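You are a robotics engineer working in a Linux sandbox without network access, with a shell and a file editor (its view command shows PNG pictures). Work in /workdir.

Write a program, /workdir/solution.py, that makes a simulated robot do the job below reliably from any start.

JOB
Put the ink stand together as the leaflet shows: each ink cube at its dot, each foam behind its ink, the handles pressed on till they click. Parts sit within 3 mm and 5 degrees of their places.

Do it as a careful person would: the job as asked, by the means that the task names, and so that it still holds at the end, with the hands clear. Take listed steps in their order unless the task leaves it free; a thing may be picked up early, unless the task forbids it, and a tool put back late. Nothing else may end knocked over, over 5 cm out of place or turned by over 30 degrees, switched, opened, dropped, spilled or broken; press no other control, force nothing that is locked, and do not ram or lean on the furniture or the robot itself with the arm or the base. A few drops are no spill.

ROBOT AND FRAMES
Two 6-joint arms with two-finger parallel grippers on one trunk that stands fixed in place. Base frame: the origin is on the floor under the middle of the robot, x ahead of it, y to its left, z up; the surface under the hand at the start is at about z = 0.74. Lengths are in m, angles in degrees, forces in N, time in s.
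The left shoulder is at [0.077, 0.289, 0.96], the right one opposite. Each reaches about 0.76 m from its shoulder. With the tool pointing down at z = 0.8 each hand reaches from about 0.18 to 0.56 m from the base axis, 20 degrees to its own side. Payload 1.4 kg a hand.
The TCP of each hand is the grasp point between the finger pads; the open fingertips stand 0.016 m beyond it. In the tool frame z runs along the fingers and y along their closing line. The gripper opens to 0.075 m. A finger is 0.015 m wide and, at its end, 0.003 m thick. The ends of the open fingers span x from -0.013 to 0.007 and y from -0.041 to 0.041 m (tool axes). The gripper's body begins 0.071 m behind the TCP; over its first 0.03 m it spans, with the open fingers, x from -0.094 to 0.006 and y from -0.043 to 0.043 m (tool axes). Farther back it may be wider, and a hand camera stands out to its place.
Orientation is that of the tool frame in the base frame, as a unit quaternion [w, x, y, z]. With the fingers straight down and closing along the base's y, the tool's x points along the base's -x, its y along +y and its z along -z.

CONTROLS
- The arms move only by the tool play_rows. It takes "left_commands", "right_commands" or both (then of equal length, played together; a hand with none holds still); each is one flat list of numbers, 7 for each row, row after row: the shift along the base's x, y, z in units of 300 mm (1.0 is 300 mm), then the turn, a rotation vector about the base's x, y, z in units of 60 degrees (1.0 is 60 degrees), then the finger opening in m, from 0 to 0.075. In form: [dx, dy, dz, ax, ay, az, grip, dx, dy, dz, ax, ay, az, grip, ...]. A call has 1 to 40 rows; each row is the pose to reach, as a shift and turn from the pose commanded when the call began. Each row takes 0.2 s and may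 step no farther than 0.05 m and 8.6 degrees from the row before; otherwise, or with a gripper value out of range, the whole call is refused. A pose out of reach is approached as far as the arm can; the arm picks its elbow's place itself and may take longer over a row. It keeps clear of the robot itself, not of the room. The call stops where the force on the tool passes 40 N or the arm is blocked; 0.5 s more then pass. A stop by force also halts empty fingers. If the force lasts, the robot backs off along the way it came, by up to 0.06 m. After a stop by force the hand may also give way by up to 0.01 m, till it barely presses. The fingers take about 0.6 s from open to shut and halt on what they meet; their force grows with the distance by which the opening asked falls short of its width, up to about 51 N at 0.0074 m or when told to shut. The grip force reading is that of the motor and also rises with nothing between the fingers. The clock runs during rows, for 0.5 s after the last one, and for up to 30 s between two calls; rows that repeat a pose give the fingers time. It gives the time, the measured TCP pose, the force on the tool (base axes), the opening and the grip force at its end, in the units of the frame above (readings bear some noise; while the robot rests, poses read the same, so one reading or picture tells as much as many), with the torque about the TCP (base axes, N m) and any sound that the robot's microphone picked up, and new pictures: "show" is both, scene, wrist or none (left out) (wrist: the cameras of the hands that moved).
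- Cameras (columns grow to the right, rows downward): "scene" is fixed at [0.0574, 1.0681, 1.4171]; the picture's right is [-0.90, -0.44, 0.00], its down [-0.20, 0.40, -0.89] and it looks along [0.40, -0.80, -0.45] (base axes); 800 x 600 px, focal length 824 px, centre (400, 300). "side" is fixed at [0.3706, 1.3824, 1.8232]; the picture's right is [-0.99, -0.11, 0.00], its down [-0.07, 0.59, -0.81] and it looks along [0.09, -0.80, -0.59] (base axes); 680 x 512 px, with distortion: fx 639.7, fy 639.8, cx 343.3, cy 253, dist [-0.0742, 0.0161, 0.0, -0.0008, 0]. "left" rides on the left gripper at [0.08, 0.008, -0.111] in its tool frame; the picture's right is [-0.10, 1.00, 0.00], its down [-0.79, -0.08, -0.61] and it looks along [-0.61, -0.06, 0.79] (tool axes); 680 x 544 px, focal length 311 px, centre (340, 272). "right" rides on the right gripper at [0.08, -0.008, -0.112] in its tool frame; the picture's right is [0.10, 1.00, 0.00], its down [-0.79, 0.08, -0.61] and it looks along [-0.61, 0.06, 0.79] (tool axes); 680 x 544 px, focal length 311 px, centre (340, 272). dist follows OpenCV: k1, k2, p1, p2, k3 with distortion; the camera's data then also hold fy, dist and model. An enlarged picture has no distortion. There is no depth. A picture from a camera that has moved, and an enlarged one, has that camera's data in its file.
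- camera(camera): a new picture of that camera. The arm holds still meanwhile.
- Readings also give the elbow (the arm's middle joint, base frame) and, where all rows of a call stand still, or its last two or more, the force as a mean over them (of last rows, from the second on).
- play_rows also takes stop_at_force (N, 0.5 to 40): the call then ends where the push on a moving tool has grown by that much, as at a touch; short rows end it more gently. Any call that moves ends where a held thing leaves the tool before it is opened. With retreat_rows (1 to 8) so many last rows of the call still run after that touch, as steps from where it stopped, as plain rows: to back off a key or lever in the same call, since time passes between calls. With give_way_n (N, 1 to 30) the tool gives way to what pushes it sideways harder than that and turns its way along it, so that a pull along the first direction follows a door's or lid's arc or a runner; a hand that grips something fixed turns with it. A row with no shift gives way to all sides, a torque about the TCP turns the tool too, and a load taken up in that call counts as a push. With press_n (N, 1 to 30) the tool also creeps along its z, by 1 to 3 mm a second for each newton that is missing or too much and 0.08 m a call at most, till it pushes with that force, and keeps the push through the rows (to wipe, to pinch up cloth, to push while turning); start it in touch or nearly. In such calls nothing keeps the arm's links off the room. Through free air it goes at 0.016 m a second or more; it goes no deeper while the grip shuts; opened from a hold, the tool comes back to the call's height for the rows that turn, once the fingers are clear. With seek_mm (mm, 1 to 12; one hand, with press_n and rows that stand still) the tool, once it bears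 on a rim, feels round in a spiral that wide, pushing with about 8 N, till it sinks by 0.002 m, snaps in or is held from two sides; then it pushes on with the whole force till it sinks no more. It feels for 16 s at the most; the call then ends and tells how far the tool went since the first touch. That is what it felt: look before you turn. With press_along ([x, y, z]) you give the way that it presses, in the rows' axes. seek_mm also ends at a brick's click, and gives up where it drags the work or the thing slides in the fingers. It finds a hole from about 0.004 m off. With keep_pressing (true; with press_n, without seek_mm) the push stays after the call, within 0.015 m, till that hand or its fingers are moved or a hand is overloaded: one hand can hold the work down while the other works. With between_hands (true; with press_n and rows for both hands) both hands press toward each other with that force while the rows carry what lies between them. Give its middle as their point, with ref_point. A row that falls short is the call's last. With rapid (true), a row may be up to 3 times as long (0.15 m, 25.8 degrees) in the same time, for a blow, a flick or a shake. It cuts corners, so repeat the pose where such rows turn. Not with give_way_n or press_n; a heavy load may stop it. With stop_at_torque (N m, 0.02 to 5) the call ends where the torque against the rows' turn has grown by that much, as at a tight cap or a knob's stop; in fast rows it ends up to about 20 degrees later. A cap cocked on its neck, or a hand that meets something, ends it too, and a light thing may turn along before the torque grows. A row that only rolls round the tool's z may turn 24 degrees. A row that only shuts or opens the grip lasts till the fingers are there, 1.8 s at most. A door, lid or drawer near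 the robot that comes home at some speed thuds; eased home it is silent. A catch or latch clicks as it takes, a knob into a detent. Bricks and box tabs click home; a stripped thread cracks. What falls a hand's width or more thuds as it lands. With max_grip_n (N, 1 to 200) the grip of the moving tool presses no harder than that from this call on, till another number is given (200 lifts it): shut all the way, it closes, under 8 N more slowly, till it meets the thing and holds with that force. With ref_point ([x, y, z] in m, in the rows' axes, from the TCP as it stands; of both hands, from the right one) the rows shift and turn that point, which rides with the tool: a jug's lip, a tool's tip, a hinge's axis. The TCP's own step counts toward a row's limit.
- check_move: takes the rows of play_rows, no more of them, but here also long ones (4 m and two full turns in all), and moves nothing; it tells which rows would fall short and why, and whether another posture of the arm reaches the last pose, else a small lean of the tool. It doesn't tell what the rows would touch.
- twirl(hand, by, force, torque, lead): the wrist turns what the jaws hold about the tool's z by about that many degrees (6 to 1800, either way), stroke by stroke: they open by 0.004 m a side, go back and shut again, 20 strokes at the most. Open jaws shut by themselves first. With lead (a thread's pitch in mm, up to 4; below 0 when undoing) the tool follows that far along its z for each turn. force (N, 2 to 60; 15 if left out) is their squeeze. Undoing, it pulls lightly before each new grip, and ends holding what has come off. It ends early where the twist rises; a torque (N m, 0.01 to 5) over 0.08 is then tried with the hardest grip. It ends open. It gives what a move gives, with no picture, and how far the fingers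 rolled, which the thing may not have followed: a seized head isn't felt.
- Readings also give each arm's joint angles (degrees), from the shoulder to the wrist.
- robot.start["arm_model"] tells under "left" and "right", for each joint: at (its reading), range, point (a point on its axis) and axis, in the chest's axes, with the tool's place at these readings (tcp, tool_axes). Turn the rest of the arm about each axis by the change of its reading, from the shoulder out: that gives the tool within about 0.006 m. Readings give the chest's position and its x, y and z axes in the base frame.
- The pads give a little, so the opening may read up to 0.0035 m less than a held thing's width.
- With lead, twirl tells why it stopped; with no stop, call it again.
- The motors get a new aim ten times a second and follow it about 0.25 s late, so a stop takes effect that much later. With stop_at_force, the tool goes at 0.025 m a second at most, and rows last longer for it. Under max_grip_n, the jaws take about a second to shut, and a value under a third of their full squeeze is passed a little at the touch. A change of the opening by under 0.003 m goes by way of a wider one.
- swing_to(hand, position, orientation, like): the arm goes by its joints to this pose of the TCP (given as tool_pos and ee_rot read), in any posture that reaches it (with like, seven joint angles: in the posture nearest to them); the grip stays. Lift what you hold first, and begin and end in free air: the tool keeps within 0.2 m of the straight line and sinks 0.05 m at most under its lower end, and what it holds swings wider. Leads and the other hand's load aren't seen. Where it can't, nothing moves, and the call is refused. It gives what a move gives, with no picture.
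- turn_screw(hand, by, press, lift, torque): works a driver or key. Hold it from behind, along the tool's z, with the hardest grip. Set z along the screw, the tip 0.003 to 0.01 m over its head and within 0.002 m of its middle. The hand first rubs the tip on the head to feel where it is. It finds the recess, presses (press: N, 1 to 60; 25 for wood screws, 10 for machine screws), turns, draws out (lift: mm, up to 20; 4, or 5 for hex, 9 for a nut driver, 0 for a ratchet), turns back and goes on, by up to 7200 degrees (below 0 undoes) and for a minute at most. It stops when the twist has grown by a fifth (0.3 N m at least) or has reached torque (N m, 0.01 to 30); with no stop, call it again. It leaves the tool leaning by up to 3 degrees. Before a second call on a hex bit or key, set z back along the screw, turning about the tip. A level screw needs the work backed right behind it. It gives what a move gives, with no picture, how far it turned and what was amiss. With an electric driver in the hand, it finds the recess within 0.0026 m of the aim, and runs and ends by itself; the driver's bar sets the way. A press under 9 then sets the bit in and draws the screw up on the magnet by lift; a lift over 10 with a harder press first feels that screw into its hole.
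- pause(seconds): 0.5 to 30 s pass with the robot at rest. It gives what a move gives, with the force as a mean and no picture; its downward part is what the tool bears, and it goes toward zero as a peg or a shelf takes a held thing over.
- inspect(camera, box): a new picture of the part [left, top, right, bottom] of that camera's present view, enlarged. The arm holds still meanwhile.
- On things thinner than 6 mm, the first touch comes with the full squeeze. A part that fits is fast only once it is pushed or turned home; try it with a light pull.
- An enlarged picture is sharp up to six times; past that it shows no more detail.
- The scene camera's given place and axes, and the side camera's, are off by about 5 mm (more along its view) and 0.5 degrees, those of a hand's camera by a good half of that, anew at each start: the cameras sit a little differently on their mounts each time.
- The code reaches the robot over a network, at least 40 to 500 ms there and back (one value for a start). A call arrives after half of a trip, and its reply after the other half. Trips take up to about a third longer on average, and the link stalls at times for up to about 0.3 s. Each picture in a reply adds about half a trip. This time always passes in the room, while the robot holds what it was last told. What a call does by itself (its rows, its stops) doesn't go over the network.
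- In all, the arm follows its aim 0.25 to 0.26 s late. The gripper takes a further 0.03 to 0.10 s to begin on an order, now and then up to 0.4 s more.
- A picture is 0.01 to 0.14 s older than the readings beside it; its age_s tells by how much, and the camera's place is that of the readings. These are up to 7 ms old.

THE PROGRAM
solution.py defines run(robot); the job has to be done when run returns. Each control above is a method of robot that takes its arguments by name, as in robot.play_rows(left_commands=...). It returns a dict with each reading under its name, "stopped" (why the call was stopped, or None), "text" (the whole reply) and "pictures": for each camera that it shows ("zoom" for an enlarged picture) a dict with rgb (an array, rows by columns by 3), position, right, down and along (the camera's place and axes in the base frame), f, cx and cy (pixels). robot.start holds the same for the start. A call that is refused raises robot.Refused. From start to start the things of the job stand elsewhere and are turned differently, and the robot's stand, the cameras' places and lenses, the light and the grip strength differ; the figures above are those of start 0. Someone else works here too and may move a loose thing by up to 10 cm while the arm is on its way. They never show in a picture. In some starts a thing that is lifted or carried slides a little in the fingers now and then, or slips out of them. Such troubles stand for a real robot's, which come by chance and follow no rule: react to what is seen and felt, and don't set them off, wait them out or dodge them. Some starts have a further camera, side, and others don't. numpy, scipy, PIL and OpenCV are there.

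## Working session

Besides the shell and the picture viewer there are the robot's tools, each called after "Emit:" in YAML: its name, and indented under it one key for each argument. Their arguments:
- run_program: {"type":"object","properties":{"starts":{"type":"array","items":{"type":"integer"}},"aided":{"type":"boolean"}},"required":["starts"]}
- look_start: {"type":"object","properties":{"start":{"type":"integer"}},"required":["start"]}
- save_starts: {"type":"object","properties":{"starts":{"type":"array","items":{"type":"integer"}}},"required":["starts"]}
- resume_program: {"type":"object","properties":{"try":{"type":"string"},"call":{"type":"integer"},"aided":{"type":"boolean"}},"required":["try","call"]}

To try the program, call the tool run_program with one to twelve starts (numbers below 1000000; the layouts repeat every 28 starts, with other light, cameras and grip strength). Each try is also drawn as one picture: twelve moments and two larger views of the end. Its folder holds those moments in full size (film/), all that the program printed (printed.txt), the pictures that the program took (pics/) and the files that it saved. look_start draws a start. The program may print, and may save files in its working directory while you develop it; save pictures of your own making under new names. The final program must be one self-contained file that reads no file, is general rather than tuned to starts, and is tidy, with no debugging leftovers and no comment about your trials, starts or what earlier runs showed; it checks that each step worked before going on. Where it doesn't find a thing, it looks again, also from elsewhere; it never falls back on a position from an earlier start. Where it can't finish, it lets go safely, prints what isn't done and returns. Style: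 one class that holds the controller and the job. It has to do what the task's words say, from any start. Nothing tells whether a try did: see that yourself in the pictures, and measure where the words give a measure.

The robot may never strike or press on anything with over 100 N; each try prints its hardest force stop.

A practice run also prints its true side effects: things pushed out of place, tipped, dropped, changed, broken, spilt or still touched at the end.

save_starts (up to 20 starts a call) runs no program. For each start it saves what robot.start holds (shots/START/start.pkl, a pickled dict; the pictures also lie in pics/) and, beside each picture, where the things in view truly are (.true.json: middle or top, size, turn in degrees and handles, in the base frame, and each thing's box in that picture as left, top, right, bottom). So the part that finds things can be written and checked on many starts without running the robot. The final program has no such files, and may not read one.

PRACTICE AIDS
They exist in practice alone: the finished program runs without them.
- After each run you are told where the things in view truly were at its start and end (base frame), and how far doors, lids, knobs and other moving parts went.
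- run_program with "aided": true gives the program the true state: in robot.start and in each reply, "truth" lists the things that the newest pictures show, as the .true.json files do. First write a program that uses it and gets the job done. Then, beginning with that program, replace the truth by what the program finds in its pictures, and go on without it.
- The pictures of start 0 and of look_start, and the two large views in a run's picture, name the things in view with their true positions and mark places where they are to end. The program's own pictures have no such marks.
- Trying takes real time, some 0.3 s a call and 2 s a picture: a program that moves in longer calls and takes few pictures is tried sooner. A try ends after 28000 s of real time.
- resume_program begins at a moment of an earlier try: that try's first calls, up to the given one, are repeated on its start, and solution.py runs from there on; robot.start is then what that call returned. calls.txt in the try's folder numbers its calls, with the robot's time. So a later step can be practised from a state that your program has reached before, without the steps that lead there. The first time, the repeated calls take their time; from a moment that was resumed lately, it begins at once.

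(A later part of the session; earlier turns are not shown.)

Emit:
run_program:
  starts: [21,22,5]
  aided: true

```text
start 21: the program ran to its end; ended at 592 s after 364 calls; force stops 0; side effects: none; picture: runs/021_start21/film.png
truly, at the start (base frame, m): beech upright middle [0.49, 0.195, 0.785], turned -90.0 degrees; beech upright middle [0.49, 0.275, 0.785], turned -90.0 degrees; well bar middle [0.605, 0.227, 0.765], turned -90.0 degrees; mint green ink cube middle [0.47, -0.248, 0.76], turned -90.0 degrees; mint green blending foam middle [0.535, -0.316, 0.756], turned -90.0 degrees; teal ink cube middle [0.46, -0.326, 0.76], turned -129.0 degrees; teal blending foam middle [0.535, -0.18, 0.756], turned -90.0 degrees; blue ink cube middle [0.465, -0.165, 0.76], turned -132.0 degrees; blue blending foam middle [0.535, -0.248, 0.756], turned -90.0 degrees; beech handle middle [0.6, -0.18, 0.78], turned -90.0 degrees; beech handle middle [0.6, -0.248, 0.78], turned -90.0 degrees; beech handle middle [0.6, -0.316, 0.78], turned -90.0 degrees; ink stand base middle [0.492, -0.005, 0.76], turned -90.0 degrees; ink project board middle [0.565, -0.005, 0.751], turned -90.0 degrees
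truly, at the end (base frame, m): beech upright middle [0.527, -0.107, 0.793], turned -90.0 degrees; beech upright middle [0.307, -0.005, 0.746], turned -89.0 degrees; well bar middle [0.606, 0.227, 0.765], turned -89.0 degrees; mint green ink cube middle [0.46, 0.056, 0.772], turned 0.0 degrees; mint green blending foam middle [0.535, -0.316, 0.756], turned -90.0 degrees; teal ink cube middle [0.461, -0.004, 0.772], turned -180.0 degrees; teal blending foam middle [0.535, -0.18, 0.756], turned -90.0 degrees; blue ink cube middle [0.46, -0.065, 0.772], turned 91.0 degrees; blue blending foam middle [0.535, -0.248, 0.756], turned -90.0 degrees; beech handle middle [0.6, -0.18, 0.78], turned -90.0 degrees; beech handle middle [0.6, -0.248, 0.78], turned -90.0 degrees; beech handle middle [0.6, -0.316, 0.78], turned -90.0 degrees; teal tea towel middle [0.507, 0.507, 0.749], its own corners [[0.405, 0.629, 0.741], [0.416, 0.385, 0.741], [0.596, 0.382, 0.742], [0.607, 0.627, 0.741]], 53% lying open; ink stand base middle [0.492, -0.005, 0.76], turned -90.0 degrees
Trying again: dropped on purpose.
Trying again: dropped on purpose.
Trying again: dropped on purpose.
Trying again: dropped on purpose.
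Trying again: dropped on purpose.
Trying again: the left arm was stopped: out of reach.
Trying again: the left arm was stopped: out of reach.
Trying again: the left arm was stopped: out of reach.
Trying again: the left arm was stopped: out of reach.
Trying again: the left arm was stopped: out of reach.
Trying again: the left arm was stopped: out of reach.
Trying again: the left arm was stopped: out of reach.
Trying again: the left arm was stopped: out of reach.
Trying again: the left arm was stopped: out of reach.
Trying again: the left arm was stopped: out of reach.
Not finished: a upright couldn't be put in its place. Not in place: upright, bar, foam, foam, foam, handle, handle, handle.

start 22: the program ran to its end; ended at 771 s after 271 calls; force stops 0; side effects: none; picture: runs/021_start22/film.png
truly, at the start (base frame, m): beech upright middle [0.49, 0.245, 0.785], turned -90.0 degrees; beech upright middle [0.49, 0.325, 0.785], turned -90.0 degrees; well bar middle [0.605, 0.277, 0.765], turned -90.0 degrees; mint green ink cube middle [0.482, -0.214, 0.76], turned 151.0 degrees; mint green blending foam middle [0.535, -0.266, 0.756], turned -90.0 degrees; teal ink cube middle [0.47, -0.266, 0.76], turned -90.0 degrees; teal blending foam middle [0.535, -0.13, 0.756], turned -90.0 degrees; blue ink cube middle [0.47, -0.13, 0.76], turned -90.0 degrees; blue blending foam middle [0.535, -0.198, 0.756], turned -90.0 degrees; beech handle middle [0.608, -0.14, 0.78], turned -106.0 degrees; beech handle middle [0.6, -0.198, 0.78], turned -90.0 degrees; beech handle middle [0.6, -0.266, 0.78], turned -90.0 degrees; ink stand base middle [0.492, 0.045, 0.76], turned -90.0 degrees; ink project board middle [0.565, 0.045, 0.751], turned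 -90.0 degrees
truly, at the end (base frame, m): beech upright middle [0.49, 0.245, 0.785], turned -90.0 degrees; beech upright middle [0.49, 0.325, 0.785], turned -90.0 degrees; well bar middle [0.605, 0.277, 0.765], turned -90.0 degrees; mint green ink cube middle [0.459, 0.106, 0.772], turned 180.0 degrees; mint green blending foam middle [0.535, -0.266, 0.756], turned -90.0 degrees; teal ink cube middle [0.46, 0.045, 0.772], turned 1.0 degrees; teal blending foam middle [0.535, -0.13, 0.756], turned -90.0 degrees; blue ink cube middle [0.471, -0.115, 0.76], turned 89.0 degrees; blue blending foam middle [0.535, -0.198, 0.756], turned -90.0 degrees; beech handle middle [0.608, -0.14, 0.78], turned -106.0 degrees; beech handle middle [0.6, -0.198, 0.78], turned -90.0 degrees; beech handle middle [0.6, -0.266, 0.78], turned -90.0 degrees; teal tea towel middle [0.507, 0.557, 0.749], its own corners [[0.405, 0.679, 0.741], [0.416, 0.435, 0.741], [0.596, 0.432, 0.742], [0.607, 0.677, 0.741]], 53% lying open; ink stand base middle [0.492, 0.045, 0.76], turned -90.0 degrees
Trying again: dropped on purpose.
Trying again: no hand can take the cube where it lies.
Trying again: no hand can take the cube where it lies.
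Trying again: no hand can take the cube where it lies.
Trying again: dropped on purpose.
Trying again: dropped on purpose.
Trying again: no hand can take the cube where it lies.
Trying again: no hand can take the cube where it lies.
Trying again: no hand can take the cube where it lies.
Trying again: no hand can take the cube where it lies.
Trying again: no hand can take the cube where it lies.
Trying again: no hand can take the cube where it lies.
Trying again: no hand can take the cube where it lies.
Trying again: no hand can take the cube where it lies.
Not finished: a cube couldn't be put in its place. Not in place: cube, upright, upright, bar, foam, foam, foam, handle, handle, handle.

start 5: the program ran to its end; ended at 863 s after 454 calls; force stops 0; side effects: none; picture: runs/021_start5/film.png
truly, at the start (base frame, m): beech upright middle [0.49, 0.295, 0.785], turned -90.0 degrees; beech upright middle [0.49, 0.375, 0.785], turned -90.0 degrees; well bar middle [0.605, 0.327, 0.765], turned -90.0 degrees; mint green ink cube middle [0.483, -0.161, 0.76], turned -72.0 degrees; mint green blending foam middle [0.535, -0.216, 0.756], turned -90.0 degrees; teal ink cube middle [0.47, -0.216, 0.76], turned -90.0 degrees; teal blending foam middle [0.535, -0.08, 0.756], turned -90.0 degrees; blue ink cube middle [0.47, -0.08, 0.76], turned -90.0 degrees; blue blending foam middle [0.535, -0.148, 0.756], turned -90.0 degrees; beech handle middle [0.6, -0.08, 0.78], turned -90.0 degrees; beech handle middle [0.6, -0.148, 0.78], turned -90.0 degrees; beech handle middle [0.6, -0.216, 0.78], turned -90.0 degrees; ink stand base middle [0.492, 0.095, 0.76], turned -90.0 degrees; ink project board middle [0.565, 0.095, 0.751], turned -90.0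 degrees
truly, at the end (base frame, m): beech upright middle [0.527, -0.007, 0.793], turned -92.0 degrees; beech upright middle [0.526, 0.198, 0.793], turned -90.0 degrees; well bar middle [0.574, 0.124, 0.772], turned -98.0 degrees; mint green ink cube middle [0.46, 0.155, 0.772], turned -92.0 degrees; mint green blending foam middle [0.535, -0.216, 0.756], turned -90.0 degrees; teal ink cube middle [0.46, 0.094, 0.772], turned 0.0 degrees; teal blending foam middle [0.535, -0.08, 0.756], turned -90.0 degrees; blue ink cube middle [0.459, 0.034, 0.772], turned -89.0 degrees; blue blending foam middle [0.535, -0.148, 0.756], turned -90.0 degrees; beech handle middle [0.6, -0.08, 0.78], turned -90.0 degrees; beech handle middle [0.6, -0.148, 0.78], turned -90.0 degrees; beech handle middle [0.6, -0.216, 0.78], turned -90.0 degrees; ink stand base middle [0.492, 0.095, 0.76], turned -90.0 degrees; teal tea towel middle [0.507, 0.607, 0.749], its own corners [[0.405, 0.729, 0.741], [0.416, 0.485, 0.741], [0.596, 0.482, 0.742], [0.607, 0.727, 0.741]], 53% lying open; ink project board middle [0.565, 0.095, 0.751], turned -90.0 degrees
Trying again: dropped on purpose.
Trying again: dropped on purpose.
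Trying again: dropped on purpose.
Trying again: dropped on purpose.
Trying again: dropped on purpose.
Trying again: dropped on purpose.
Trying again: no hand can take the bar where it lies.
Trying again: no hand can take the bar where it lies.
Trying again: no hand can take the bar where it lies.
Trying again: no hand can take the bar where it lies.
Trying again: no hand can take the bar where it lies.
Trying again: no hand can take the bar where it lies.
Trying again: no hand can take the bar where it lies.
Trying again: no hand can take the bar where it lies.
Trying again: no hand can take the bar where it lies.
Trying again: no hand can take the bar where it lies.
Trying again: no hand can take the bar where it lies.
Not finished: a bar couldn't be put in its place. Not in place: bar, foam, foam, foam, handle, handle, handle.
```

```bash
cd /workdir/runs; for r in 021_start21 021_start22 021_start5; do echo "== $r"; grep -E "^ \* (DROP|search|slid.*False|end.*placed)|PLAN|TEXT" $r/log.txt | cut -c1-135 | uniq | head -32; done
```

```text
== 021_start21
PLAN cube right cost 0.75 yaw 49 lean 15 -> yaw -0 lean 15 w 32  (468.4 -160.6 749.0 | 49.0 0.0 0.0)
 * DROP cube row 14 (464.2 -61.0 791.3 | 0.1 -0.1 0.4)
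 * search cube found looks 9-9 cpu=27 ASKEW (462.6 -72.8 769.2 | 179.7 0.0 29.8)
PLAN cube right cost 3.27 yaw 90 lean 0 -> yaw 0 lean 30 w 32 STAGE (462.5 -72.9 769.3 | 89.8 29.7 0.0)
PLAN cube right cost 0.00 yaw -1 lean 0 -> yaw -0 lean -0 w 32  (349.2 2.5 740.0 | -0.6 0.0 -0.0)
 * end cube placed [0.5 0.1 0.0 | -0.0 -0.0 0.7] 0.78 cpu=3
PLAN cube right cost 0.28 yaw -39 lean 10 -> yaw 0 lean 10 w 32  (463.5 -321.6 749.0 | -39.2 0.0 0.0)
 * DROP cube row 9 (498.6 -124.8 800.8 | -14.5 -0.3 -0.2)
 * search cube found looks 26-26 cpu=9  (500.0 -207.5 749.0 | 65.9 -0.0 0.0)
PLAN cube right cost 0.86 yaw 66 lean 10 -> yaw 0 lean 10 w 32  (500.1 -207.6 749.0 | 65.7 -0.0 0.0)
 * end cube placed [1.1 0.8 0.0 | 0.0 -0.0 0.3] 0.82 cpu=12
PLAN cube right cost 0.64 yaw -0 lean 20 -> yaw -0 lean 20 w 32  (473.9 -243.8 749.0 | -0.0 0.0 0.0)
 * DROP cube row 17 (463.3 57.7 788.4 | -0.0 -0.1 0.1)
 * search cube found looks 38-38 cpu=9  (455.7 47.7 771.0 | 92.4 0.0 0.0)
PLAN cube left cost 0.30 yaw -88 lean 0 -> yaw -0 lean -0 w 32  (455.7 47.7 771.0 | -87.6 -0.0 -0.0)
 * end cube placed [0.1 0.9 0.0 | 0.0 -0.0 -0.0] 0.88 cpu=13
PLAN upright left cost 2.70 yaw -0 lean 0 -> yaw 0 lean -0 w 12 STAGE (493.5 199.4 751.0 | -0.0 -0.0 -0.0)
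PLAN upright right cost 0.20 yaw -0 lean 10 -> yaw 0 lean 10 w 12  (350.5 1.5 740.0 | -0.3 0.0 0.0)
 * DROP upright row 1 (353.0 1.7 806.8 | -0.1 -0.0 0.0)
 * search upright found looks 55-55 cpu=14  (348.1 -0.1 740.0 | -0.0 -0.0 0.0)
PLAN upright right cost 0.18 yaw -0 lean 10 -> yaw -0 lean 10 w 12  (348.2 0.0 740.0 | -0.0 0.0 0.0)
 * end upright placed [0.6 -0.5 -0.0 | -0.0 0.0 0.0] 0.83 cpu=18
PLAN upright left cost 0.28 yaw 0 lean 10 -> yaw 0 lean 10 w 12  (493.5 279.5 751.0 | 0.1 0.0 -0.0)
 * DROP upright row 6 (532.2 108.9 789.0 | -0.2 -0.4 -0.2)
 * search upright found looks 67-67 cpu=35 ASKEW (516.3 165.0 756.8 | 61.6 12.6 74.8)
PLAN upright left cost 16.46 yaw -28 lean 25 -> yaw 0 lean 10 w 50 STAGE (516.3 165.0 756.8 | 61.5 12.8 74.8)
PLAN upright left cost 7.61 yaw 0 lean 45 -> yaw 90 lean -45 w 50  (344.6 -0.6 746.0 | -90.0 -0.0 90.0)
   TEXT 324 left hand out of reach, approached as far as the arm can: row 6 (row 6: the arm would meet the robot's body; short by 0.002
PLAN upright left cost 7.61 yaw 0 lean 45 -> yaw 90 lean -45 w 50  (344.6 -0.6 746.0 | -90.0 -0.0 90.0)
   TEXT 328 left hand out of reach, approached as far as the arm can: row 4 (row 4: the arm would meet the robot's body; short by 0.013
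PLAN upright left cost 7.61 yaw 0 lean 45 -> yaw 90 lean -45 w 50  (344.6 -0.6 746.0 | -90.0 -0.0 90.0)
   TEXT 332 left hand out of reach, approached as far as the arm can: row 3 (row 3: the arm would meet the robot's body; short by 0.007
== 021_start22
PLAN cube right cost 0.04 yaw -0 lean 5 -> yaw -0 lean 5 w 32  (470.3 -131.5 749.0 | -0.4 0.0 0.0)
 * DROP cube row 5 (462.4 -15.1 794.5 | 0.1 -0.2 0.2)
 * search cube found looks 6-7 cpu=34  (471.7 -116.3 771.0 | -92.9 -0.0 180.0)
 * search cube found looks 9-13 cpu=95  (471.8 -116.5 771.0 | 178.6 0.0 -180.0)
 * search cube found looks 15-15 cpu=9  (471.8 -116.4 771.0 | -91.5 -0.0 -180.0)
PLAN cube right cost 0.68 yaw -90 lean 15 -> yaw -0 lean 15 w 32  (470.2 -267.5 749.0 | -90.2 0.0 -0.0)
 * DROP cube row 19 (460.2 41.0 787.1 | -0.6 -0.1 -0.2)
 * search cube found looks 20-20 cpu=9  (467.5 29.1 771.0 | -2.4 -0.0 0.0)
PLAN cube left cost 0.16 yaw -2 lean 10 -> yaw -0 lean 10 w 32  (467.5 29.1 771.0 | -2.5 -0.0 0.0)
 * end cube placed [0.9 0.4 0.0 | 0.0 -0.0 0.6] 0.79 cpu=13
PLAN cube right cost 1.51 yaw -29 lean 30 -> yaw -0 lean 30 w 32  (482.5 -215.9 749.0 | -29.0 0.0 0.0)
 * DROP cube row 2 (486.7 -206.0 817.3 | -27.8 0.4 0.2)
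 * search cube found looks 33-33 cpu=9  (478.4 -219.3 749.0 | 61.2 0.0 0.0)
PLAN cube right cost 1.51 yaw -29 lean 30 -> yaw 0 lean 30 w 32  (478.4 -219.3 749.0 | -28.8 0.0 -0.0)
 * end cube placed [0.1 0.9 -0.0 | -0.0 0.0 0.1] 0.87 cpu=12
 * search cube found looks 42-46 cpu=85  (471.8 -116.6 771.0 | 178.6 0.0 -180.0)
 * search cube found looks 48-48 cpu=7  (471.8 -116.5 771.0 | -91.5 -0.0 -180.0)
 * search cube found looks 50-50 cpu=6  (471.9 -116.6 771.0 | -91.4 -0.0 -180.0)
 * search cube found looks 52-52 cpu=6  (471.9 -116.6 771.0 | -91.4 -0.0 -180.0)
 * search cube found looks 54-58 cpu=84  (471.9 -116.7 771.0 | 178.6 0.0 -180.0)
 * search cube found looks 60-60 cpu=8  (471.9 -116.6 771.0 | -91.5 -0.0 -180.0)
 * search cube found looks 62-62 cpu=8  (472.0 -116.6 771.0 | -91.4 -0.0 -180.0)
 * search cube found looks 64-64 cpu=8  (472.0 -116.6 771.0 | -91.4 -0.0 -180.0)
== 021_start5
PLAN cube right cost 0.36 yaw -0 lean 15 -> yaw -0 lean 15 w 32  (474.3 -98.3 749.0 | -0.5 0.0 -0.0)
 * DROP cube row 1 (476.4 -69.8 795.9 | -0.2 0.7 0.1)
 * search cube found looks 6-6 cpu=9  (469.8 -100.4 749.0 | 89.2 0.0 0.0)
PLAN cube right cost 0.36 yaw -1 lean 15 -> yaw -0 lean 15 w 32  (469.9 -100.5 749.0 | -1.0 0.0 -0.0)
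 * end cube placed [0.9 -0.7 0.0 | -0.0 -0.0 -0.1] 0.83 cpu=12
PLAN cube right cost 1.73 yaw -0 lean 30 -> yaw -0 lean 30 w 32  (473.7 -234.4 749.0 | -0.5 0.0 0.0)
 * DROP cube row 19 (467.7 80.5 794.3 | -0.3 -0.6 0.2)
 * search cube found looks 18-18 cpu=27 ASKEW (465.5 81.2 766.0 | -1.0 -0.5 21.6)
PLAN cube left cost 3.92 yaw -91 lean 0 -> yaw -0 lean 22 w 32 STAGE (465.3 81.1 766.3 | -90.9 21.5 0.3)
PLAN cube left cost 0.00 yaw -2 lean 0 -> yaw -0 lean -0 w 32  (350.9 1.5 740.0 | -1.6 0.0 -0.0)
 * end cube placed [0.3 0.4 0.0 | 0.0 -0.0 0.0] 0.84 cpu=3
PLAN cube right cost 2.89 yaw 17 lean 40 -> yaw 90 lean 40 w 32  (487.3 -179.9 749.0 | -72.7 0.0 -0.0)
 * DROP cube row 19 (466.6 132.7 785.7 | -0.2 -0.8 -0.4)
 * search cube found looks 35-35 cpu=30 ASKEW (465.4 131.8 766.1 | 179.6 0.0 21.8)
PLAN cube left cost 3.90 yaw 90 lean 0 -> yaw -0 lean 22 w 32 STAGE (465.3 132.0 766.2 | 89.5 21.7 -0.0)
PLAN cube left cost 0.00 yaw -0 lean 0 -> yaw -0 lean -0 w 32  (350.9 0.0 740.0 | -0.0 0.0 -0.0)
 * end cube placed [0.4 0.3 0.0 | 0.0 -0.0 -0.0] 0.91 cpu=3
PLAN upright left cost 1.44 yaw -0 lean 30 -> yaw -0 lean 30 w 12  (496.3 276.6 751.0 | -0.2 0.0 0.0)
 * DROP upright row 12 (534.2 -23.0 790.8 | -0.2 -0.0 -0.5)
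 * search upright found looks 52-52 cpu=36 ASKEW (534.2 25.9 789.7 | -176.7 70.2 0.5)
PLAN upright left cost 6.65 yaw 3 lean 15 -> yaw -90 lean 35 w 12 STAGE (469.4 22.4 813.3 | -176.9 70.1 -179.7)
PLAN upright left cost 3.16 yaw -91 lean -20 -> yaw -0 lean 70 w 12  (349.5 35.0 765.0 | -80.1 90.0 11.0)
 * end upright placed [0.0 -0.6 -0.0 | 0.0 0.0 0.3] 0.96 cpu=4
PLAN upright left cost 0.16 yaw -0 lean 10 -> yaw -0 lean 10 w 12  (496.5 356.6 751.0 | -0.1 0.0 0.0)
 * DROP upright row 11 (534.1 177.8 789.2 | -0.5 -0.0 -0.0)
PLAN upright left cost 0.16 yaw -1 lean 10 -> yaw -0 lean 10 w 12  (339.8 -0.5 740.0 | -1.0 0.0 0.0)
 * end upright placed [-0.0 0.3 0.0 | 0.0 0.0 -0.9] 0.93 cpu=2
PLAN bar left cost 4.42 yaw -90 lean 0 -> yaw -90 lean 0 w 54  (611.3 308.0 759.0 | -0.2 0.0 0.0)
 * DROP bar row 13 (536.9 75.1 846.3 | -0.4 -0.5 0.2)
 * search bar found looks 81-81 cpu=30 ASKEW (578.0 105.0 766.5 | -9.1 23.8 -3.5)
 * search bar found looks 83-83 cpu=10  (577.6 104.9 766.8 | -9.2 23.9 -3.6)
 * search bar found looks 85-85 cpu=10  (577.5 104.8 766.8 | -9.2 23.9 -3.6)
```

```bash
cd /workdir/dev; ls -la; wc -l geo.py fit.py model.py job.py probe.py x6.py; cat build.sh
```

```text
total 420
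drwxr-xr-x 2 agent agent  4096 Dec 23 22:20 .
drwxr-xr-x 8 agent agent  4096 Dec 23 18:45 ..
-rwxr-xr-x 1 agent agent   265 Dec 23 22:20 an.sh
-rw-r--r-- 1 agent agent  4142 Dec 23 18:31 ba.pkl
-rw-r--r-- 1 agent agent  3206 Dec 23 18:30 ba.py
-rw-r--r-- 1 agent agent  1943 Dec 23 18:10 base.py
-rwxr-xr-x 1 agent agent   329 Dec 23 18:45 build.sh
-rw-r--r-- 1 agent agent  3719 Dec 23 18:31 cams15.pkl
-rw-r--r-- 1 agent agent  1563 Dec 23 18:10 e1.py
-rw-r--r-- 1 agent agent  1960 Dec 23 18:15 e2.py
-rw-r--r-- 1 agent agent  1914 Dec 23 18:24 e3.py
-rw-r--r-- 1 agent agent 17130 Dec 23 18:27 err_006_start2.pkl
-rw-r--r-- 1 agent agent 17130 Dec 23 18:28 err_006_start7.pkl
-rw-r--r-- 1 agent agent 10819 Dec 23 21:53 fit.py
-rw-r--r-- 1 agent agent 10354 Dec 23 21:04 fit_v2.py
-rw-r--r-- 1 agent agent 12714 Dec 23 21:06 geo.py
-rw-r--r-- 1 agent agent 44176 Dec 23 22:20 job.py
-rw-r--r-- 1 agent agent 31931 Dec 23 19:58 job_v1.py
-rw-r--r-- 1 agent agent 35466 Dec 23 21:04 job_v2.py
-rw-r--r-- 1 agent agent  2190 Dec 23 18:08 kin.py
-rw-r--r-- 1 agent agent  4788 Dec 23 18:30 kit.py
-rw-r--r-- 1 agent agent  1245 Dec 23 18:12 m1.py
-rw-r--r-- 1 agent agent 14866 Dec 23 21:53 model.py
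-rw-r--r-- 1 agent agent 10624 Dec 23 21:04 model_v2.py
-rw-r--r-- 1 agent agent   504 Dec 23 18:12 mont.py
-rw-r--r-- 1 agent agent  6261 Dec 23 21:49 probe.py
-rw-r--r-- 1 agent agent  5174 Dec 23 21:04 probe_v2.py
-rw-r--r-- 1 agent agent   698 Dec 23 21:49 replay.py
-rwxr-xr-x 1 agent agent   295 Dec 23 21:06 sh.sh
-rw-r--r-- 1 agent agent   304 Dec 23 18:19 t1.py
-rw-r--r-- 1 agent agent   636 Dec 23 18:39 t10.py
-rw-r--r-- 1 agent agent   936 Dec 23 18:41 t11.py
-rw-r--r-- 1 agent agent   647 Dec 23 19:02 t12.py
-rw-r--r-- 1 agent agent   796 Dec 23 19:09 t13.py
-rw-r--r-- 1 agent agent  1016 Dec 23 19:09 t14.py
-rw-r--r-- 1 agent agent   601 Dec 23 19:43 t15.py
-rw-r--r-- 1 agent agent   596 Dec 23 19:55 t16.py
-rw-r--r-- 1 agent agent   843 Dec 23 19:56 t17.py
-rw-r--r-- 1 agent agent  1337 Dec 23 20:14 t18.py
-rw-r--r-- 1 agent agent  1028 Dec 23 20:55 t19.py
-rw-r--r-- 1 agent agent   702 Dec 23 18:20 t2.py
-rw-r--r-- 1 agent agent   801 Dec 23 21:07 t20.py
-rw-r--r-- 1 agent agent   422 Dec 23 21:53 t21.py
-rw-r--r-- 1 agent agent  1216 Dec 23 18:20 t3.py
-rw-r--r-- 1 agent agent   799 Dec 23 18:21 t4.py
-rw-r--r-- 1 agent agent  1608 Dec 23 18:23 t5.py
-rw-r--r-- 1 agent agent   694 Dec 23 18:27 t6.py
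-rw-r--r-- 1 agent agent  1804 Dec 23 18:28 t7.py
-rw-r--r-- 1 agent agent  1902 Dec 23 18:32 t8.py
-rw-r--r-- 1 agent agent   680 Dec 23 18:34 t9.py
-rw-r--r-- 1 agent agent   135 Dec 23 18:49 x1.py
-rw-r--r-- 1 agent agent   997 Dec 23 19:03 x2.py
-rw-r--r-- 1 agent agent   112 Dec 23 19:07 x3.py
-rw-r--r-- 1 agent agent  1721 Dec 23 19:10 x4.py
-rw-r--r-- 1 agent agent   974 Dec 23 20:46 x5.py
-rw-r--r-- 1 agent agent  1275 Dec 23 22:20 x6.py
  297 geo.py
  219 fit.py
  315 model.py
  829 job.py
   95 probe.py
   23 x6.py
 1778 total
#!/bin/bash
cd /workdir/dev
python3 - "$@" <<'PY'
import sys,re
out=''
for f in ['geo.py','fit.py','model.py','job.py']+sys.argv[1:]:
    s=open(f).read()
    s=re.sub(r'^from (geo|fit|model|job) import \*\n+','',s)
    out+=('\n\n' if out else '')+s
open('../solution.py','w').write(out)
PY
python3 -m py_compile ../solution.py
```

```bash
cd /workdir/dev; cat geo.py fit.py
```

```text
import itertools
import re
from contextlib import suppress
from types import SimpleNamespace as Record

import cv2
import numpy as np
from scipy.optimize import least_squares
from scipy.spatial import ConvexHull
from scipy.spatial.transform import Rotation

MM = 0.001
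X, Y, Z = np.eye(3)


# ---------------------------------------------------------------- poses (4 x 4)

def frame(position=(0, 0, 0), yaw=0.0, pitch=0.0, roll=0.0):
    pose = np.eye(4)
    pose[:3, :3] = Rotation.from_euler("ZYX", [yaw, pitch, roll], degrees=True).as_matrix()
    pose[:3, 3] = position
    return pose


def inv(pose):
    out = np.eye(4)
    out[:3, :3] = pose[:3, :3].T
    out[:3, 3] = -pose[:3, :3].T @ pose[:3, 3]
    return out


def apply(pose, points):
    return np.asarray(points) @ pose[:3, :3].T + pose[:3, 3]


def shifted(pose, shift):
    out = pose.copy()
    out[:3, 3] += shift
    return out


def step_pose(step):
    """Pose from a shift and a rotation vector."""
    pose = np.eye(4)
    pose[:3, :3] = Rotation.from_rotvec(step[3:]).as_matrix()
    pose[:3, 3] = step[:3]
    return pose


def pose_step(pose):
    return np.r_[pose[:3, 3], Rotation.from_matrix(pose[:3, :3]).as_rotvec()]


def gap(start, end):
    """Shift and rotation vector from one pose to another, in the outer frame's axes."""
    turn = Rotation.from_matrix(end[:3, :3] @ start[:3, :3].T).as_rotvec()
    return np.r_[end[:3, 3] - start[:3, 3], turn]


def moved(pose, step):
    """The pose after a shift and a turn about its own origin, in the outer frame's axes."""
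    out = shifted(pose, step[:3])
    out[:3, :3] = Rotation.from_rotvec(step[3:]).as_matrix() @ pose[:3, :3]
    return out


def yaw_of(pose):
    return np.degrees(np.arctan2(pose[1, 0], pose[0, 0]))


def tilt_of(pose):
    return np.degrees(np.arccos(np.clip(pose[2, 2], -1, 1)))


def unit(vectors):
    return vectors / (np.linalg.norm(vectors, axis=-1, keepdims=True) + 1e-12)


def spread(shift_mm, turn_deg):
    """Standard deviations of a pose, from millimetres and degrees."""
    return np.r_[np.broadcast_to(shift_mm, 3) * MM, np.radians(np.broadcast_to(turn_deg, 3))]


# ---------------------------------------------------------------- shapes (given in mm)
# A shape has edge samples, samples of its turned sides, and convex solids.
# Edge row: point, tangent, normals of both faces, rounding radius, length, tone.
# Side row: radius, height, radial and upward normal, length, tone.
# Tone: +1 where the shape is darker than what is seen beside it, -1 lighter, 0 either.

def edge_rows(points, tangents, first, second, radius, length, tone):
    rows = np.zeros((len(points), 15))
    rows[:, 0:3], rows[:, 3:6] = np.asarray(points) * MM, tangents
    rows[:, 6:9], rows[:, 9:12] = first, second
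    rows[:, 12:] = radius * MM, length * MM, tone
    return rows


def line(start, end, first, second, radius=0.0, tone=0, pitch=3.0):
    start, end = np.array(start, float), np.array(end, float)
    length = np.linalg.norm(end - start)
    count = max(2, round(length / pitch))
    part = (np.arange(count)[:, None] + 0.5) / count
    return edge_rows(start + part * (end - start), unit(end - start), first, second,
                     radius, length / count, tone)


def circle(centre, radius, first, second, tone=0, pitch=2.5):
    """A level circle; the faces' normals are given as (radial, upward)."""
    count = round(2 * np.pi * radius / pitch)
    angle = 2 * np.pi * np.arange(count) / count
    out = np.c_[np.cos(angle), np.sin(angle), np.zeros(count)]
    return edge_rows(np.array(centre) + radius * out, np.cross(Z, out), first[0] * out + first[1] * Z,
                     second[0] * out + second[1] * Z, 0, pitch / 2, tone)


def solid(points):
    points = np.array(points, float) * MM
    planes = np.unique(ConvexHull(points).equations.round(9), axis=0)
    return Record(points=points, planes=planes)


def shape(edges=(), sides=(), solids=()):
    return Record(edges=np.vstack([np.zeros((0, 15)), *edges]),
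                  sides=np.vstack([np.zeros((0, 6)), *sides]), solids=list(solids))


def joined(*shapes):
    return shape([s.edges for s in shapes], [s.sides for s in shapes],
                 [piece for s in shapes for piece in s.solids])


def block(centre, size, radius=0.0, tone=0, pitch=3.0):
    centre, half, axes = np.array(centre, float), np.array(size) / 2, np.eye(3)
    edges = []
    for along, (a, b) in enumerate([(1, 2), (0, 2), (0, 1)]):
        for sign_a, sign_b in itertools.product((-1, 1), repeat=2):
            first, second = sign_a * axes[a], sign_b * axes[b]
            middle = centre + (first + second) * (half - radius)
            reach = axes[along] * (half - radius - 0.5)
            edges.append(line(middle - reach, middle + reach, first, second, radius, tone, pitch))
    corners = centre + np.array(list(itertools.product((-1, 1), repeat=3))) * half
    return shape(edges, solids=[solid(corners)])


def square_rim(centre, half_x, half_y):
    """The mouth of a rectangular hole in a level face."""
    edges = []
    for out, along, half, reach in ((X, Y, half_x, half_y), (Y, X, half_y, half_x)):
        for sign in (-1, 1):
            middle = np.array(centre) + sign * half * out
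            edges.append(line(middle - (reach - 0.7) * along, middle + (reach - 0.7) * along,
                              Z, -sign * out, tone=-1, pitch=2.0))
    return shape(edges)


def turned(profile, pieces, sharp=(), tone=0):
    """A body of revolution from (radius, height) points; pieces are its convex runs."""
    profile = np.array(profile, float)
    run = np.diff(profile, axis=0)
    normals = np.vstack([(0, -1), unit(run)[:, ::-1] * (1, -1), (0, 1)])
    edges, sides = [], []
    for i, (radius, height) in enumerate(profile):
        below, above = normals[i], normals[i + 1]
        if below[0] * above[1] - below[1] * above[0] > 0:
            ring = circle((0, 0, height), radius, below, above, tone)
            ring[:, 12] = 0 if i in sharp else 0.01 * MM
            edges.append(ring)
    for start, way, normal in zip(profile, run, normals[1:]):
        length = np.linalg.norm(way)
        count = max(1, round(length / 2.0))
        for part in (np.arange(count) + 0.5) / count:
            sides.append([*(start + part * way) * MM, *normal, length / count * MM, tone])
    angle = np.linspace(0, 2 * np.pi, 12, endpoint=False)
    solids = [solid([(r * np.cos(a), r * np.sin(a), h) for r, h in profile[first:last + 1] for a in angle])
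              for first, last in pieces]
    return shape(edges, sides, solids)


def outline(form, eye):
    """Points, tangents, outward ways, lengths and tones of the lines that show from eye."""
    e = form.edges
    sight = unit(eye - e[:, :3])
    first, second = (np.sum(e[:, k:k + 3] * sight, 1) > 0.02 for k in (6, 9))
    bulge = e[:, 6:9] + e[:, 9:12]
    out = unit(np.cross(e[:, 3:6], sight))
    crease = first & second
    # Across a crease, "outward" is the way to the steeper of the two faces.
    steep = np.where(np.abs(e[:, 8:9]) < np.abs(e[:, 11:12]), e[:, 6:9], e[:, 9:12])
    out *= np.sign(np.sum(out * np.where(crease[:, None], steep, bulge), 1, keepdims=True) + 1e-9)
    keep = (first ^ second) | (crease & (e[:, 12] == 0))
    tone = np.where(crease & (e[:, 14] > 0), 0, e[:, 14])
    parts = [np.c_[e[:, :3] + e[:, 12:13] * out, e[:, 3:6], out, e[:, 13], tone][keep]]
    radius, height, radial, upward, length, tone = form.sides.T
    cosine = (radial * radius - upward * (eye[2] - height)) / (radial * np.hypot(*eye[:2]) + 1e-12)
    for sign in (-1, 1):
        angle = np.arctan2(eye[1], eye[0]) + sign * np.arccos(np.clip(cosine, -1, 1))
        c, s = np.cos(angle), np.sin(angle)
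        parts.append(np.c_[radius * c, radius * s, height, -upward * c, -upward * s, radial,
                           radial * c, radial * s, upward, length, tone][np.abs(cosine) < 0.9])
    return np.vstack(parts)


def hidden(points, eye, planes, margin):
    """Which points lie behind or in a convex solid grown by margin, as seen from eye."""
    at_eye = planes[:, :3] @ eye + planes[:, 3] - margin
    slope = (points - eye) @ planes[:, :3].T
    with np.errstate(divide="ignore", invalid="ignore"):
        cross = -at_eye / slope
    enter = np.where(slope < 0, cross, 0).max(1)
    leave = np.where(slope > 0, cross, 1).min(1)
    return np.maximum(enter, 0) < np.minimum(leave, 1)


# ---------------------------------------------------------------- pictures

def project(view, camera, points):
    local = apply(inv(camera), points)
    return local[..., :2] / np.maximum(local[..., 2:], 1e-3) * view.f + view.centre


def ray_hit(view, camera, pixels, height):
    """Where the rays through these pixels meet a level plane."""
    pixels = np.atleast_2d(pixels)
    rays = np.c_[(pixels - view.centre) / view.f, np.ones(len(pixels))] @ camera[:3, :3].T
    return camera[:3, 3] + rays * ((height - camera[2, 3]) / np.minimum(rays[:, 2], -1e-3))[:, None]


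def make_view(picture):
    camera = np.eye(4)
    axes = np.array([picture["right"], picture["down"], picture["along"]], float).T
    camera[:3, :3] = Rotation.from_matrix(axes).as_matrix()
    camera[:3, 3] = picture["position"]
    rgb = np.ascontiguousarray(picture["rgb"])
    return Record(rgb=rgb, smooth=cv2.GaussianBlur(rgb.astype(np.float32), (0, 0), 0.8), told=camera,
                  f=float(picture["f"]), centre=np.array([picture["cx"], picture["cy"]]) - 0.5, maps={})


def sample(image, pixels):
    """Bilinear values of an image at an array (n, m, 2) of pixels."""
    pixels = pixels.astype(np.float32)
    chunks = [cv2.remap(image, pixels[i:i + 30000, :, 0], pixels[i:i + 30000, :, 1], cv2.INTER_LINEAR,
                        borderMode=cv2.BORDER_REPLICATE) for i in range(0, len(pixels), 30000)]
    return np.concatenate(chunks)


def visible_lines(camera, bodies, others):
    """The unhidden outline samples of bodies, in the outer frame, each with its body's index."""
    rows = []
    for index, body in enumerate(bodies):
        part = outline(body.shape, apply(inv(body.pose), camera[:3, 3]))
        turn = body.pose[:3, :3].T
        rows.append(np.c_[apply(body.pose, part[:, :3]), part[:, 3:6] @ turn, part[:, 6:9] @ turn,
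                          part[:, 9:], np.full(len(part), index)])
    rows = np.vstack(rows)
    rows = rows[apply(inv(camera), rows[:, :3])[:, 2] > 0.03]
    lifted = rows[:, :3] + 0.7 * MM * unit(camera[:3, 3] - rows[:, :3])
    seen = np.ones(len(rows), bool)
    for index, body in enumerate([*bodies, *others]):
        back = inv(body.pose)
        points, eye = apply(back, lifted), apply(back, camera[:3, 3])
        own = rows[:, 11] == index
        for piece in body.shape.solids:
            if own.any():
                seen[own] &= ~hidden(points[own], eye, piece.planes, -0.9 * MM)
            test = seen & ~own
            seen[test] &= ~hidden(points[test], eye, piece.planes, body.blind)
    return rows[seen]


def image_lines(view, camera, rows, border=4):
    """The samples that fall in a view, with their pixels and image directions."""
    pixel = project(view, camera, rows[:, :3])
    along = project(view, camera, rows[:, :3] + rows[:, 3:6] * rows[:, 9:10]) - pixel
    length = np.linalg.norm(along, axis=1)
    normal = unit(along)[:, ::-1] * (1, -1)
    outward = project(view, camera, rows[:, :3] + 0.1 * MM * rows[:, 6:9]) - pixel
    normal *= np.sign(np.sum(normal * outward, 1, keepdims=True) + 1e-12)
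    size = np.array(view.rgb.shape[1::-1])
    keep = np.all((pixel > border) & (pixel < size - 1 - border), 1) & (length > 0.3)
    return rows[keep], pixel[keep], normal[keep], length[keep]


def edge_offsets(view, pixel, normal, length, tone, reach):
    """The three strongest edges within reach pixels along each normal: offsets and strengths."""
    steps = np.arange(-reach - 2, reach + 3)
    across = pixel[:, None] + steps[None, :, None] * normal[:, None]
    along = (normal[:, ::-1] * (1, -1) * np.clip(length / 3, 0.5, 4)[:, None])[:, None]
    profile = sum(sample(view.smooth, across + k * along) for k in (-1, -0.5, 0, 0.5, 1)) / 5
    slope = (profile[:, 2:] - profile[:, :-2]) / 2
    power = np.linalg.norm(slope, axis=2)
    left, middle, right = power[:, :-2], power[:, 1:-1], power[:, 2:]
    strength = middle / (profile[:, 2:-2].mean(2) + 25)
    strength *= np.where(tone[:, None] * slope[:, 1:-1].sum(2) < 0, 0.25, 1)
    strength *= (middle > left) & (middle >= right)
    offset = steps[2:-2] + 0.5 * (left - right) / np.minimum(left - 2 * middle + right, -1e-6)
    best = np.argsort(-strength, axis=1)[:, :3]
    return np.take_along_axis(offset, best, 1), np.take_along_axis(strength, best, 1)
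from geo import *


def edge_maps(view, blur):
    """For eight directions, how near each pixel lies to an edge that runs that way (0 to 1)."""
    if blur in view.maps:
        return view.maps[blur]
    smooth = cv2.GaussianBlur(view.smooth, (0, 0), 0.8)
    level = smooth.mean(2) + 25
    gx, gy = (cv2.Sobel(smooth, cv2.CV_32F, *order) / 8 for order in ((1, 0), (0, 1)))
    xx, xy, yy = (gx * gx).sum(2), (gx * gy).sum(2), (gy * gy).sum(2)
    maps = []
    for angle in np.arange(8) * np.pi / 8:
        c, s = float(np.cos(angle)), float(np.sin(angle))
        across = np.sqrt(np.maximum(c * c * xx + 2 * c * s * xy + s * s * yy, 0))
        along = np.sqrt(np.maximum(s * s * xx - 2 * c * s * xy + c * c * yy, 0))
        power = np.maximum(across - 1.2 * along, 0) / level
        power = power ** 2 / (power ** 2 + 0.04 ** 2)
        if blur > 1:
            power = cv2.dilate(power, np.ones((2 * (blur // 2) + 1,) * 2))
        maps.append(cv2.GaussianBlur(power, (0, 0), 0.3 + blur / 2))
    view.maps[blur] = np.pad(np.array(maps), ((0, 0), (1, 1), (1, 1)))
    return view.maps[blur]


def edge_score(maps, pixel, normal):
    """Mean edge evidence of sets of samples; the last but one axis runs over a set."""
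    way = np.round(np.arctan2(normal[..., 1], normal[..., 0]) * 8 / np.pi).astype(int) % 8
    column = np.clip(np.round(pixel[..., 0]).astype(int) + 1, 0, maps.shape[2] - 1)
    row = np.clip(np.round(pixel[..., 1]).astype(int) + 1, 0, maps.shape[1] - 1)
    return maps[way, row, column].mean(-1)


def thinned(length, count):
    """Indices of about count samples that lie evenly along the outline in the picture."""
    run = np.cumsum(np.minimum(length, 12))
    return np.unique(np.searchsorted(run, np.linspace(0, run[-1], count, endpoint=False)))


def rough_cameras(view, camera, rows, swing_deg, shift_mm, count):
    """The best few camera poses near this one that lay the outline on the picture's edges."""
    rows, _, normal, length = image_lines(view, camera, rows)
    if len(rows) < 20:
        return []
    pick = thinned(length, 220)
    local, normal = apply(inv(camera), rows[pick, :3]), normal[pick]
    maps = edge_maps(view, 5)
    swing = np.radians(np.arange(-swing_deg, swing_deg + 0.1, 0.8))
    turns = np.array(list(itertools.product(swing, swing, np.radians([-3, 0, 3]))))
    matrices = Rotation.from_rotvec(turns).as_matrix().astype(np.float32)
    found = []
    for shift in itertools.product(np.array(shift_mm) * MM, repeat=3):
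        seen = (local - shift).astype(np.float32) @ matrices
        score = edge_score(maps, seen[..., :2] / seen[..., 2:] * view.f + view.centre, normal)
        found.append((score.max(), camera @ step_pose(np.r_[shift, turns[score.argmax()]])))
    return [pose for _, pose in sorted(found, key=lambda item: -item[0])[:count]]


def fit(views, camera, bodies, others, loose, reaches):
    """Lay the outlines of bodies on the edges in pictures that were taken from one place.

    loose lists what may move: records with body (an index; None for the camera), axes (the frame
    of its motion), spread (of that motion) and step (the motion to begin with, and the result).
    Bodies that ride go with the camera. Returns the camera, the poses and the support by body.
    """
    for item in loose:
        item.step = item.step.copy()
    prior = np.concatenate([item.spread for item in loose]) ** -2.0
    riding = np.array([body.rides for body in bodies])

    def placed():
        motion = {item.body: item.axes @ step_pose(item.step) @ inv(item.axes) for item in loose}
        carry = motion.get(None, np.eye(4))
        things = [at_pose(body, (carry if body.rides else np.eye(4)) @ motion.get(i, np.eye(4)) @ body.pose)
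                  for i, body in enumerate([*bodies, *others])]
        return carry, things[:len(bodies)], things[len(bodies):]

    for reach in reaches:
        carry, now, blockers = placed()
        eye = carry @ camera
        lines = visible_lines(eye, now, blockers)
        slopes, offsets, strengths, scales, owners = [], [], [], [], []
        for view in views:
            rows, pixel, normal, length = image_lines(view, eye, lines)
            if not len(rows):
                continue
            zoom = np.sqrt(view.f / 311)
            offset, strength = edge_offsets(view, pixel, normal, length, rows[:, 10], round(reach * zoom))
            local = apply(inv(eye), rows[:, :3])
            pull = np.c_[normal, -np.sum(normal * local[:, :2], 1) / local[:, 2]] * view.f / local[:, 2:]
            pull = pull @ eye[:3, :3].T
            owner, columns = rows[:, 11].astype(int), []
            for item in loose:
                if item.body is None:
                    axes, share = carry @ item.axes, -1.0 * ~riding[owner]
                else:
                    axes = (carry if riding[item.body] else np.eye(4)) @ shifted(
                        item.axes, item.axes[:3, :3] @ item.step[:3])
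                    share = 1.0 * (owner == item.body)
                lever = np.cross(rows[:, :3] - axes[:3, 3], pull)
                columns.append(np.c_[pull @ axes[:3, :3], lever @ axes[:3, :3]] * share[:, None])
            slopes.append(np.hstack(columns) / zoom)
            offsets.append(offset / zoom)
            strengths.append(strength)
            scales.append(np.clip(length / 6, 0.2, 1))
            owners.append(owner)
        if not slopes:
            return Record(camera=eye, poses=[b.pose for b in now], seen=np.zeros(len(bodies)),
                          support=np.zeros(len(bodies)), covariance=np.diag(1 / prior))
        slope, offset, strength, scale, owner = (
            np.concatenate(part) for part in (slopes, offsets, strengths, scales, owners))
        trust = strength ** 2 / (strength ** 2 + 0.04 ** 2) * (strength > 0.012)
        state = np.concatenate([item.step for item in loose])
        change = np.zeros(len(state))
        for width in np.array([0.6, 0.45, 0.33, 0.25, 0.25]) * reach:
            miss = offset - (slope @ change)[:, None]
            merit = trust * np.sqrt(strength) / (1 + (miss / width) ** 2)
            chosen = (np.arange(len(miss)), merit.argmax(1))
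            weight = scale * trust[chosen] / (1 + (miss[chosen] / width) ** 2) ** 2 / max(0.7, width) ** 2
            normal_matrix = slope.T @ (slope * weight[:, None]) + np.diag(prior)
            change = np.linalg.solve(normal_matrix, slope.T @ (weight * offset[chosen]) - prior * state)
        for k, item in enumerate(loose):
            item.step += change[6 * k:6 * k + 6]
    miss = offset - (slope @ change)[:, None]
    agrees = np.max(trust * (np.abs(miss) < 0.8), 1) > 0.2
    seen = np.bincount(owner, scale, len(bodies))
    carry, now, _ = placed()
    return Record(camera=carry @ camera, poses=[body.pose for body in now], seen=seen,
                  support=np.bincount(owner, agrees * scale, len(bodies)) / np.maximum(seen, 1e-6),
                  covariance=np.linalg.inv(normal_matrix))


def may_move(body, axes, deviation, step=None):
    return Record(body=body, axes=axes, spread=deviation, step=np.zeros(6) if step is None else step)


def at_pose(item, pose):
    return Record(**{**vars(item), "pose": pose})


def rate_shifts(view, camera, item, others, shifts, blur, count=70):
    """The edge evidence for a body after each of some short shifts."""
    rows, _, normal, length = image_lines(view, camera, visible_lines(camera, [item], others))
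    if length.sum() < 60:
        return np.zeros(len(shifts))
    pick = thinned(length, count)
    local = apply(inv(camera), rows[pick, :3]).astype(np.float32)
    local = local + (shifts @ camera[:3, :3]).astype(np.float32)[:, None]
    pixel = local[..., :2] / np.maximum(local[..., 2:], 1e-3) * np.float32(view.f) + view.centre.astype(np.float32)
    return edge_score(edge_maps(view, blur), pixel, normal[pick])


def grid(first, second, reach, pitch):
    """Shifts that cover a square, spanned by two directions."""
    steps = np.arange(-reach, reach + pitch / 2, pitch)
    return np.array([a * first + b * second for a in steps for b in steps])


def likely_poses(view, camera, item, others, seeds, shifts, blur, count, samples=70):
    """The best few distinct poses of a body among the shifts of some seed poses."""
    rated = []
    for seed in seeds:
        score = rate_shifts(view, camera, at_pose(item, seed), others, shifts, blur, samples)
        rated.append((score.max(), shifted(seed, shifts[score.argmax()])))
    best = []
    for score, pose in sorted(rated, key=lambda entry: -entry[0]):
        steps = [gap(pose, other) for other in best]
        if score > 0.2 and all(np.linalg.norm(s[:3]) > 6 * MM or np.linalg.norm(s[3:]) > 0.35 for s in steps):
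            best.append(pose)
        if len(best) == count:
            break
    return best


def fit_body(views, camera, item, others, deviation, reaches=(5, 3, 2)):
    """Lay one body on the edges in pictures whose camera is known."""
    axes = frame(item.pose[:3, 3])
    result = fit(views, camera, [item], others, [may_move(0, axes, deviation)], reaches)
    return Record(pose=result.poses[0], support=result.support[0], seen=result.seen[0],
                  merit=merit_of(result.support[0], result.seen[0]))


def pull_in(views, camera, item, others, deviation):
    """Lay a body on the edges from a rough guess, again and again as long as it fits better."""
    best, wide = fit_body(views, camera, item, others, deviation), item.pose
    while best.support > 0.15:
        again = fit_body(views, camera, at_pose(item, wide), others, deviation, (8, 5, 3, 2))
        if again.merit < best.merit + 2:
            break
        best, wide = again, again.pose
    return best


def merit_of(support, seen):
    """The evidence for a pose: outline that shows counts for it, outline that is missing against it."""
    return seen * (support - 0.45)


def colour_at(view, camera, points, others):
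    """The median colour at those of some points that are in view; None if too few are."""
    pixel = project(view, camera, points)
    keep = np.all((pixel > 1) & (pixel < np.array(view.rgb.shape[1::-1]) - 2), 1)
    for item in others:
        back = inv(item.pose)
        for piece in item.shape.solids:
            keep &= ~hidden(apply(back, points), apply(back, camera[:3, 3]), piece.planes, item.blind)
    if keep.sum() < 3:
        return None
    return np.median(sample(view.smooth, pixel[None, keep])[0], axis=0)


def hue_of(colour):
    red, green, blue = colour
    return np.degrees(np.arctan2(np.sqrt(3) * (green - blue), 2 * red - green - blue)) % 360


def is_inky(colour):
    """Whether a colour lies between green and blue, unlike the wood and the table."""
    return colour is not None and (colour[1:].max() - colour[0]) / (colour.max() + 10) > 0.17
```

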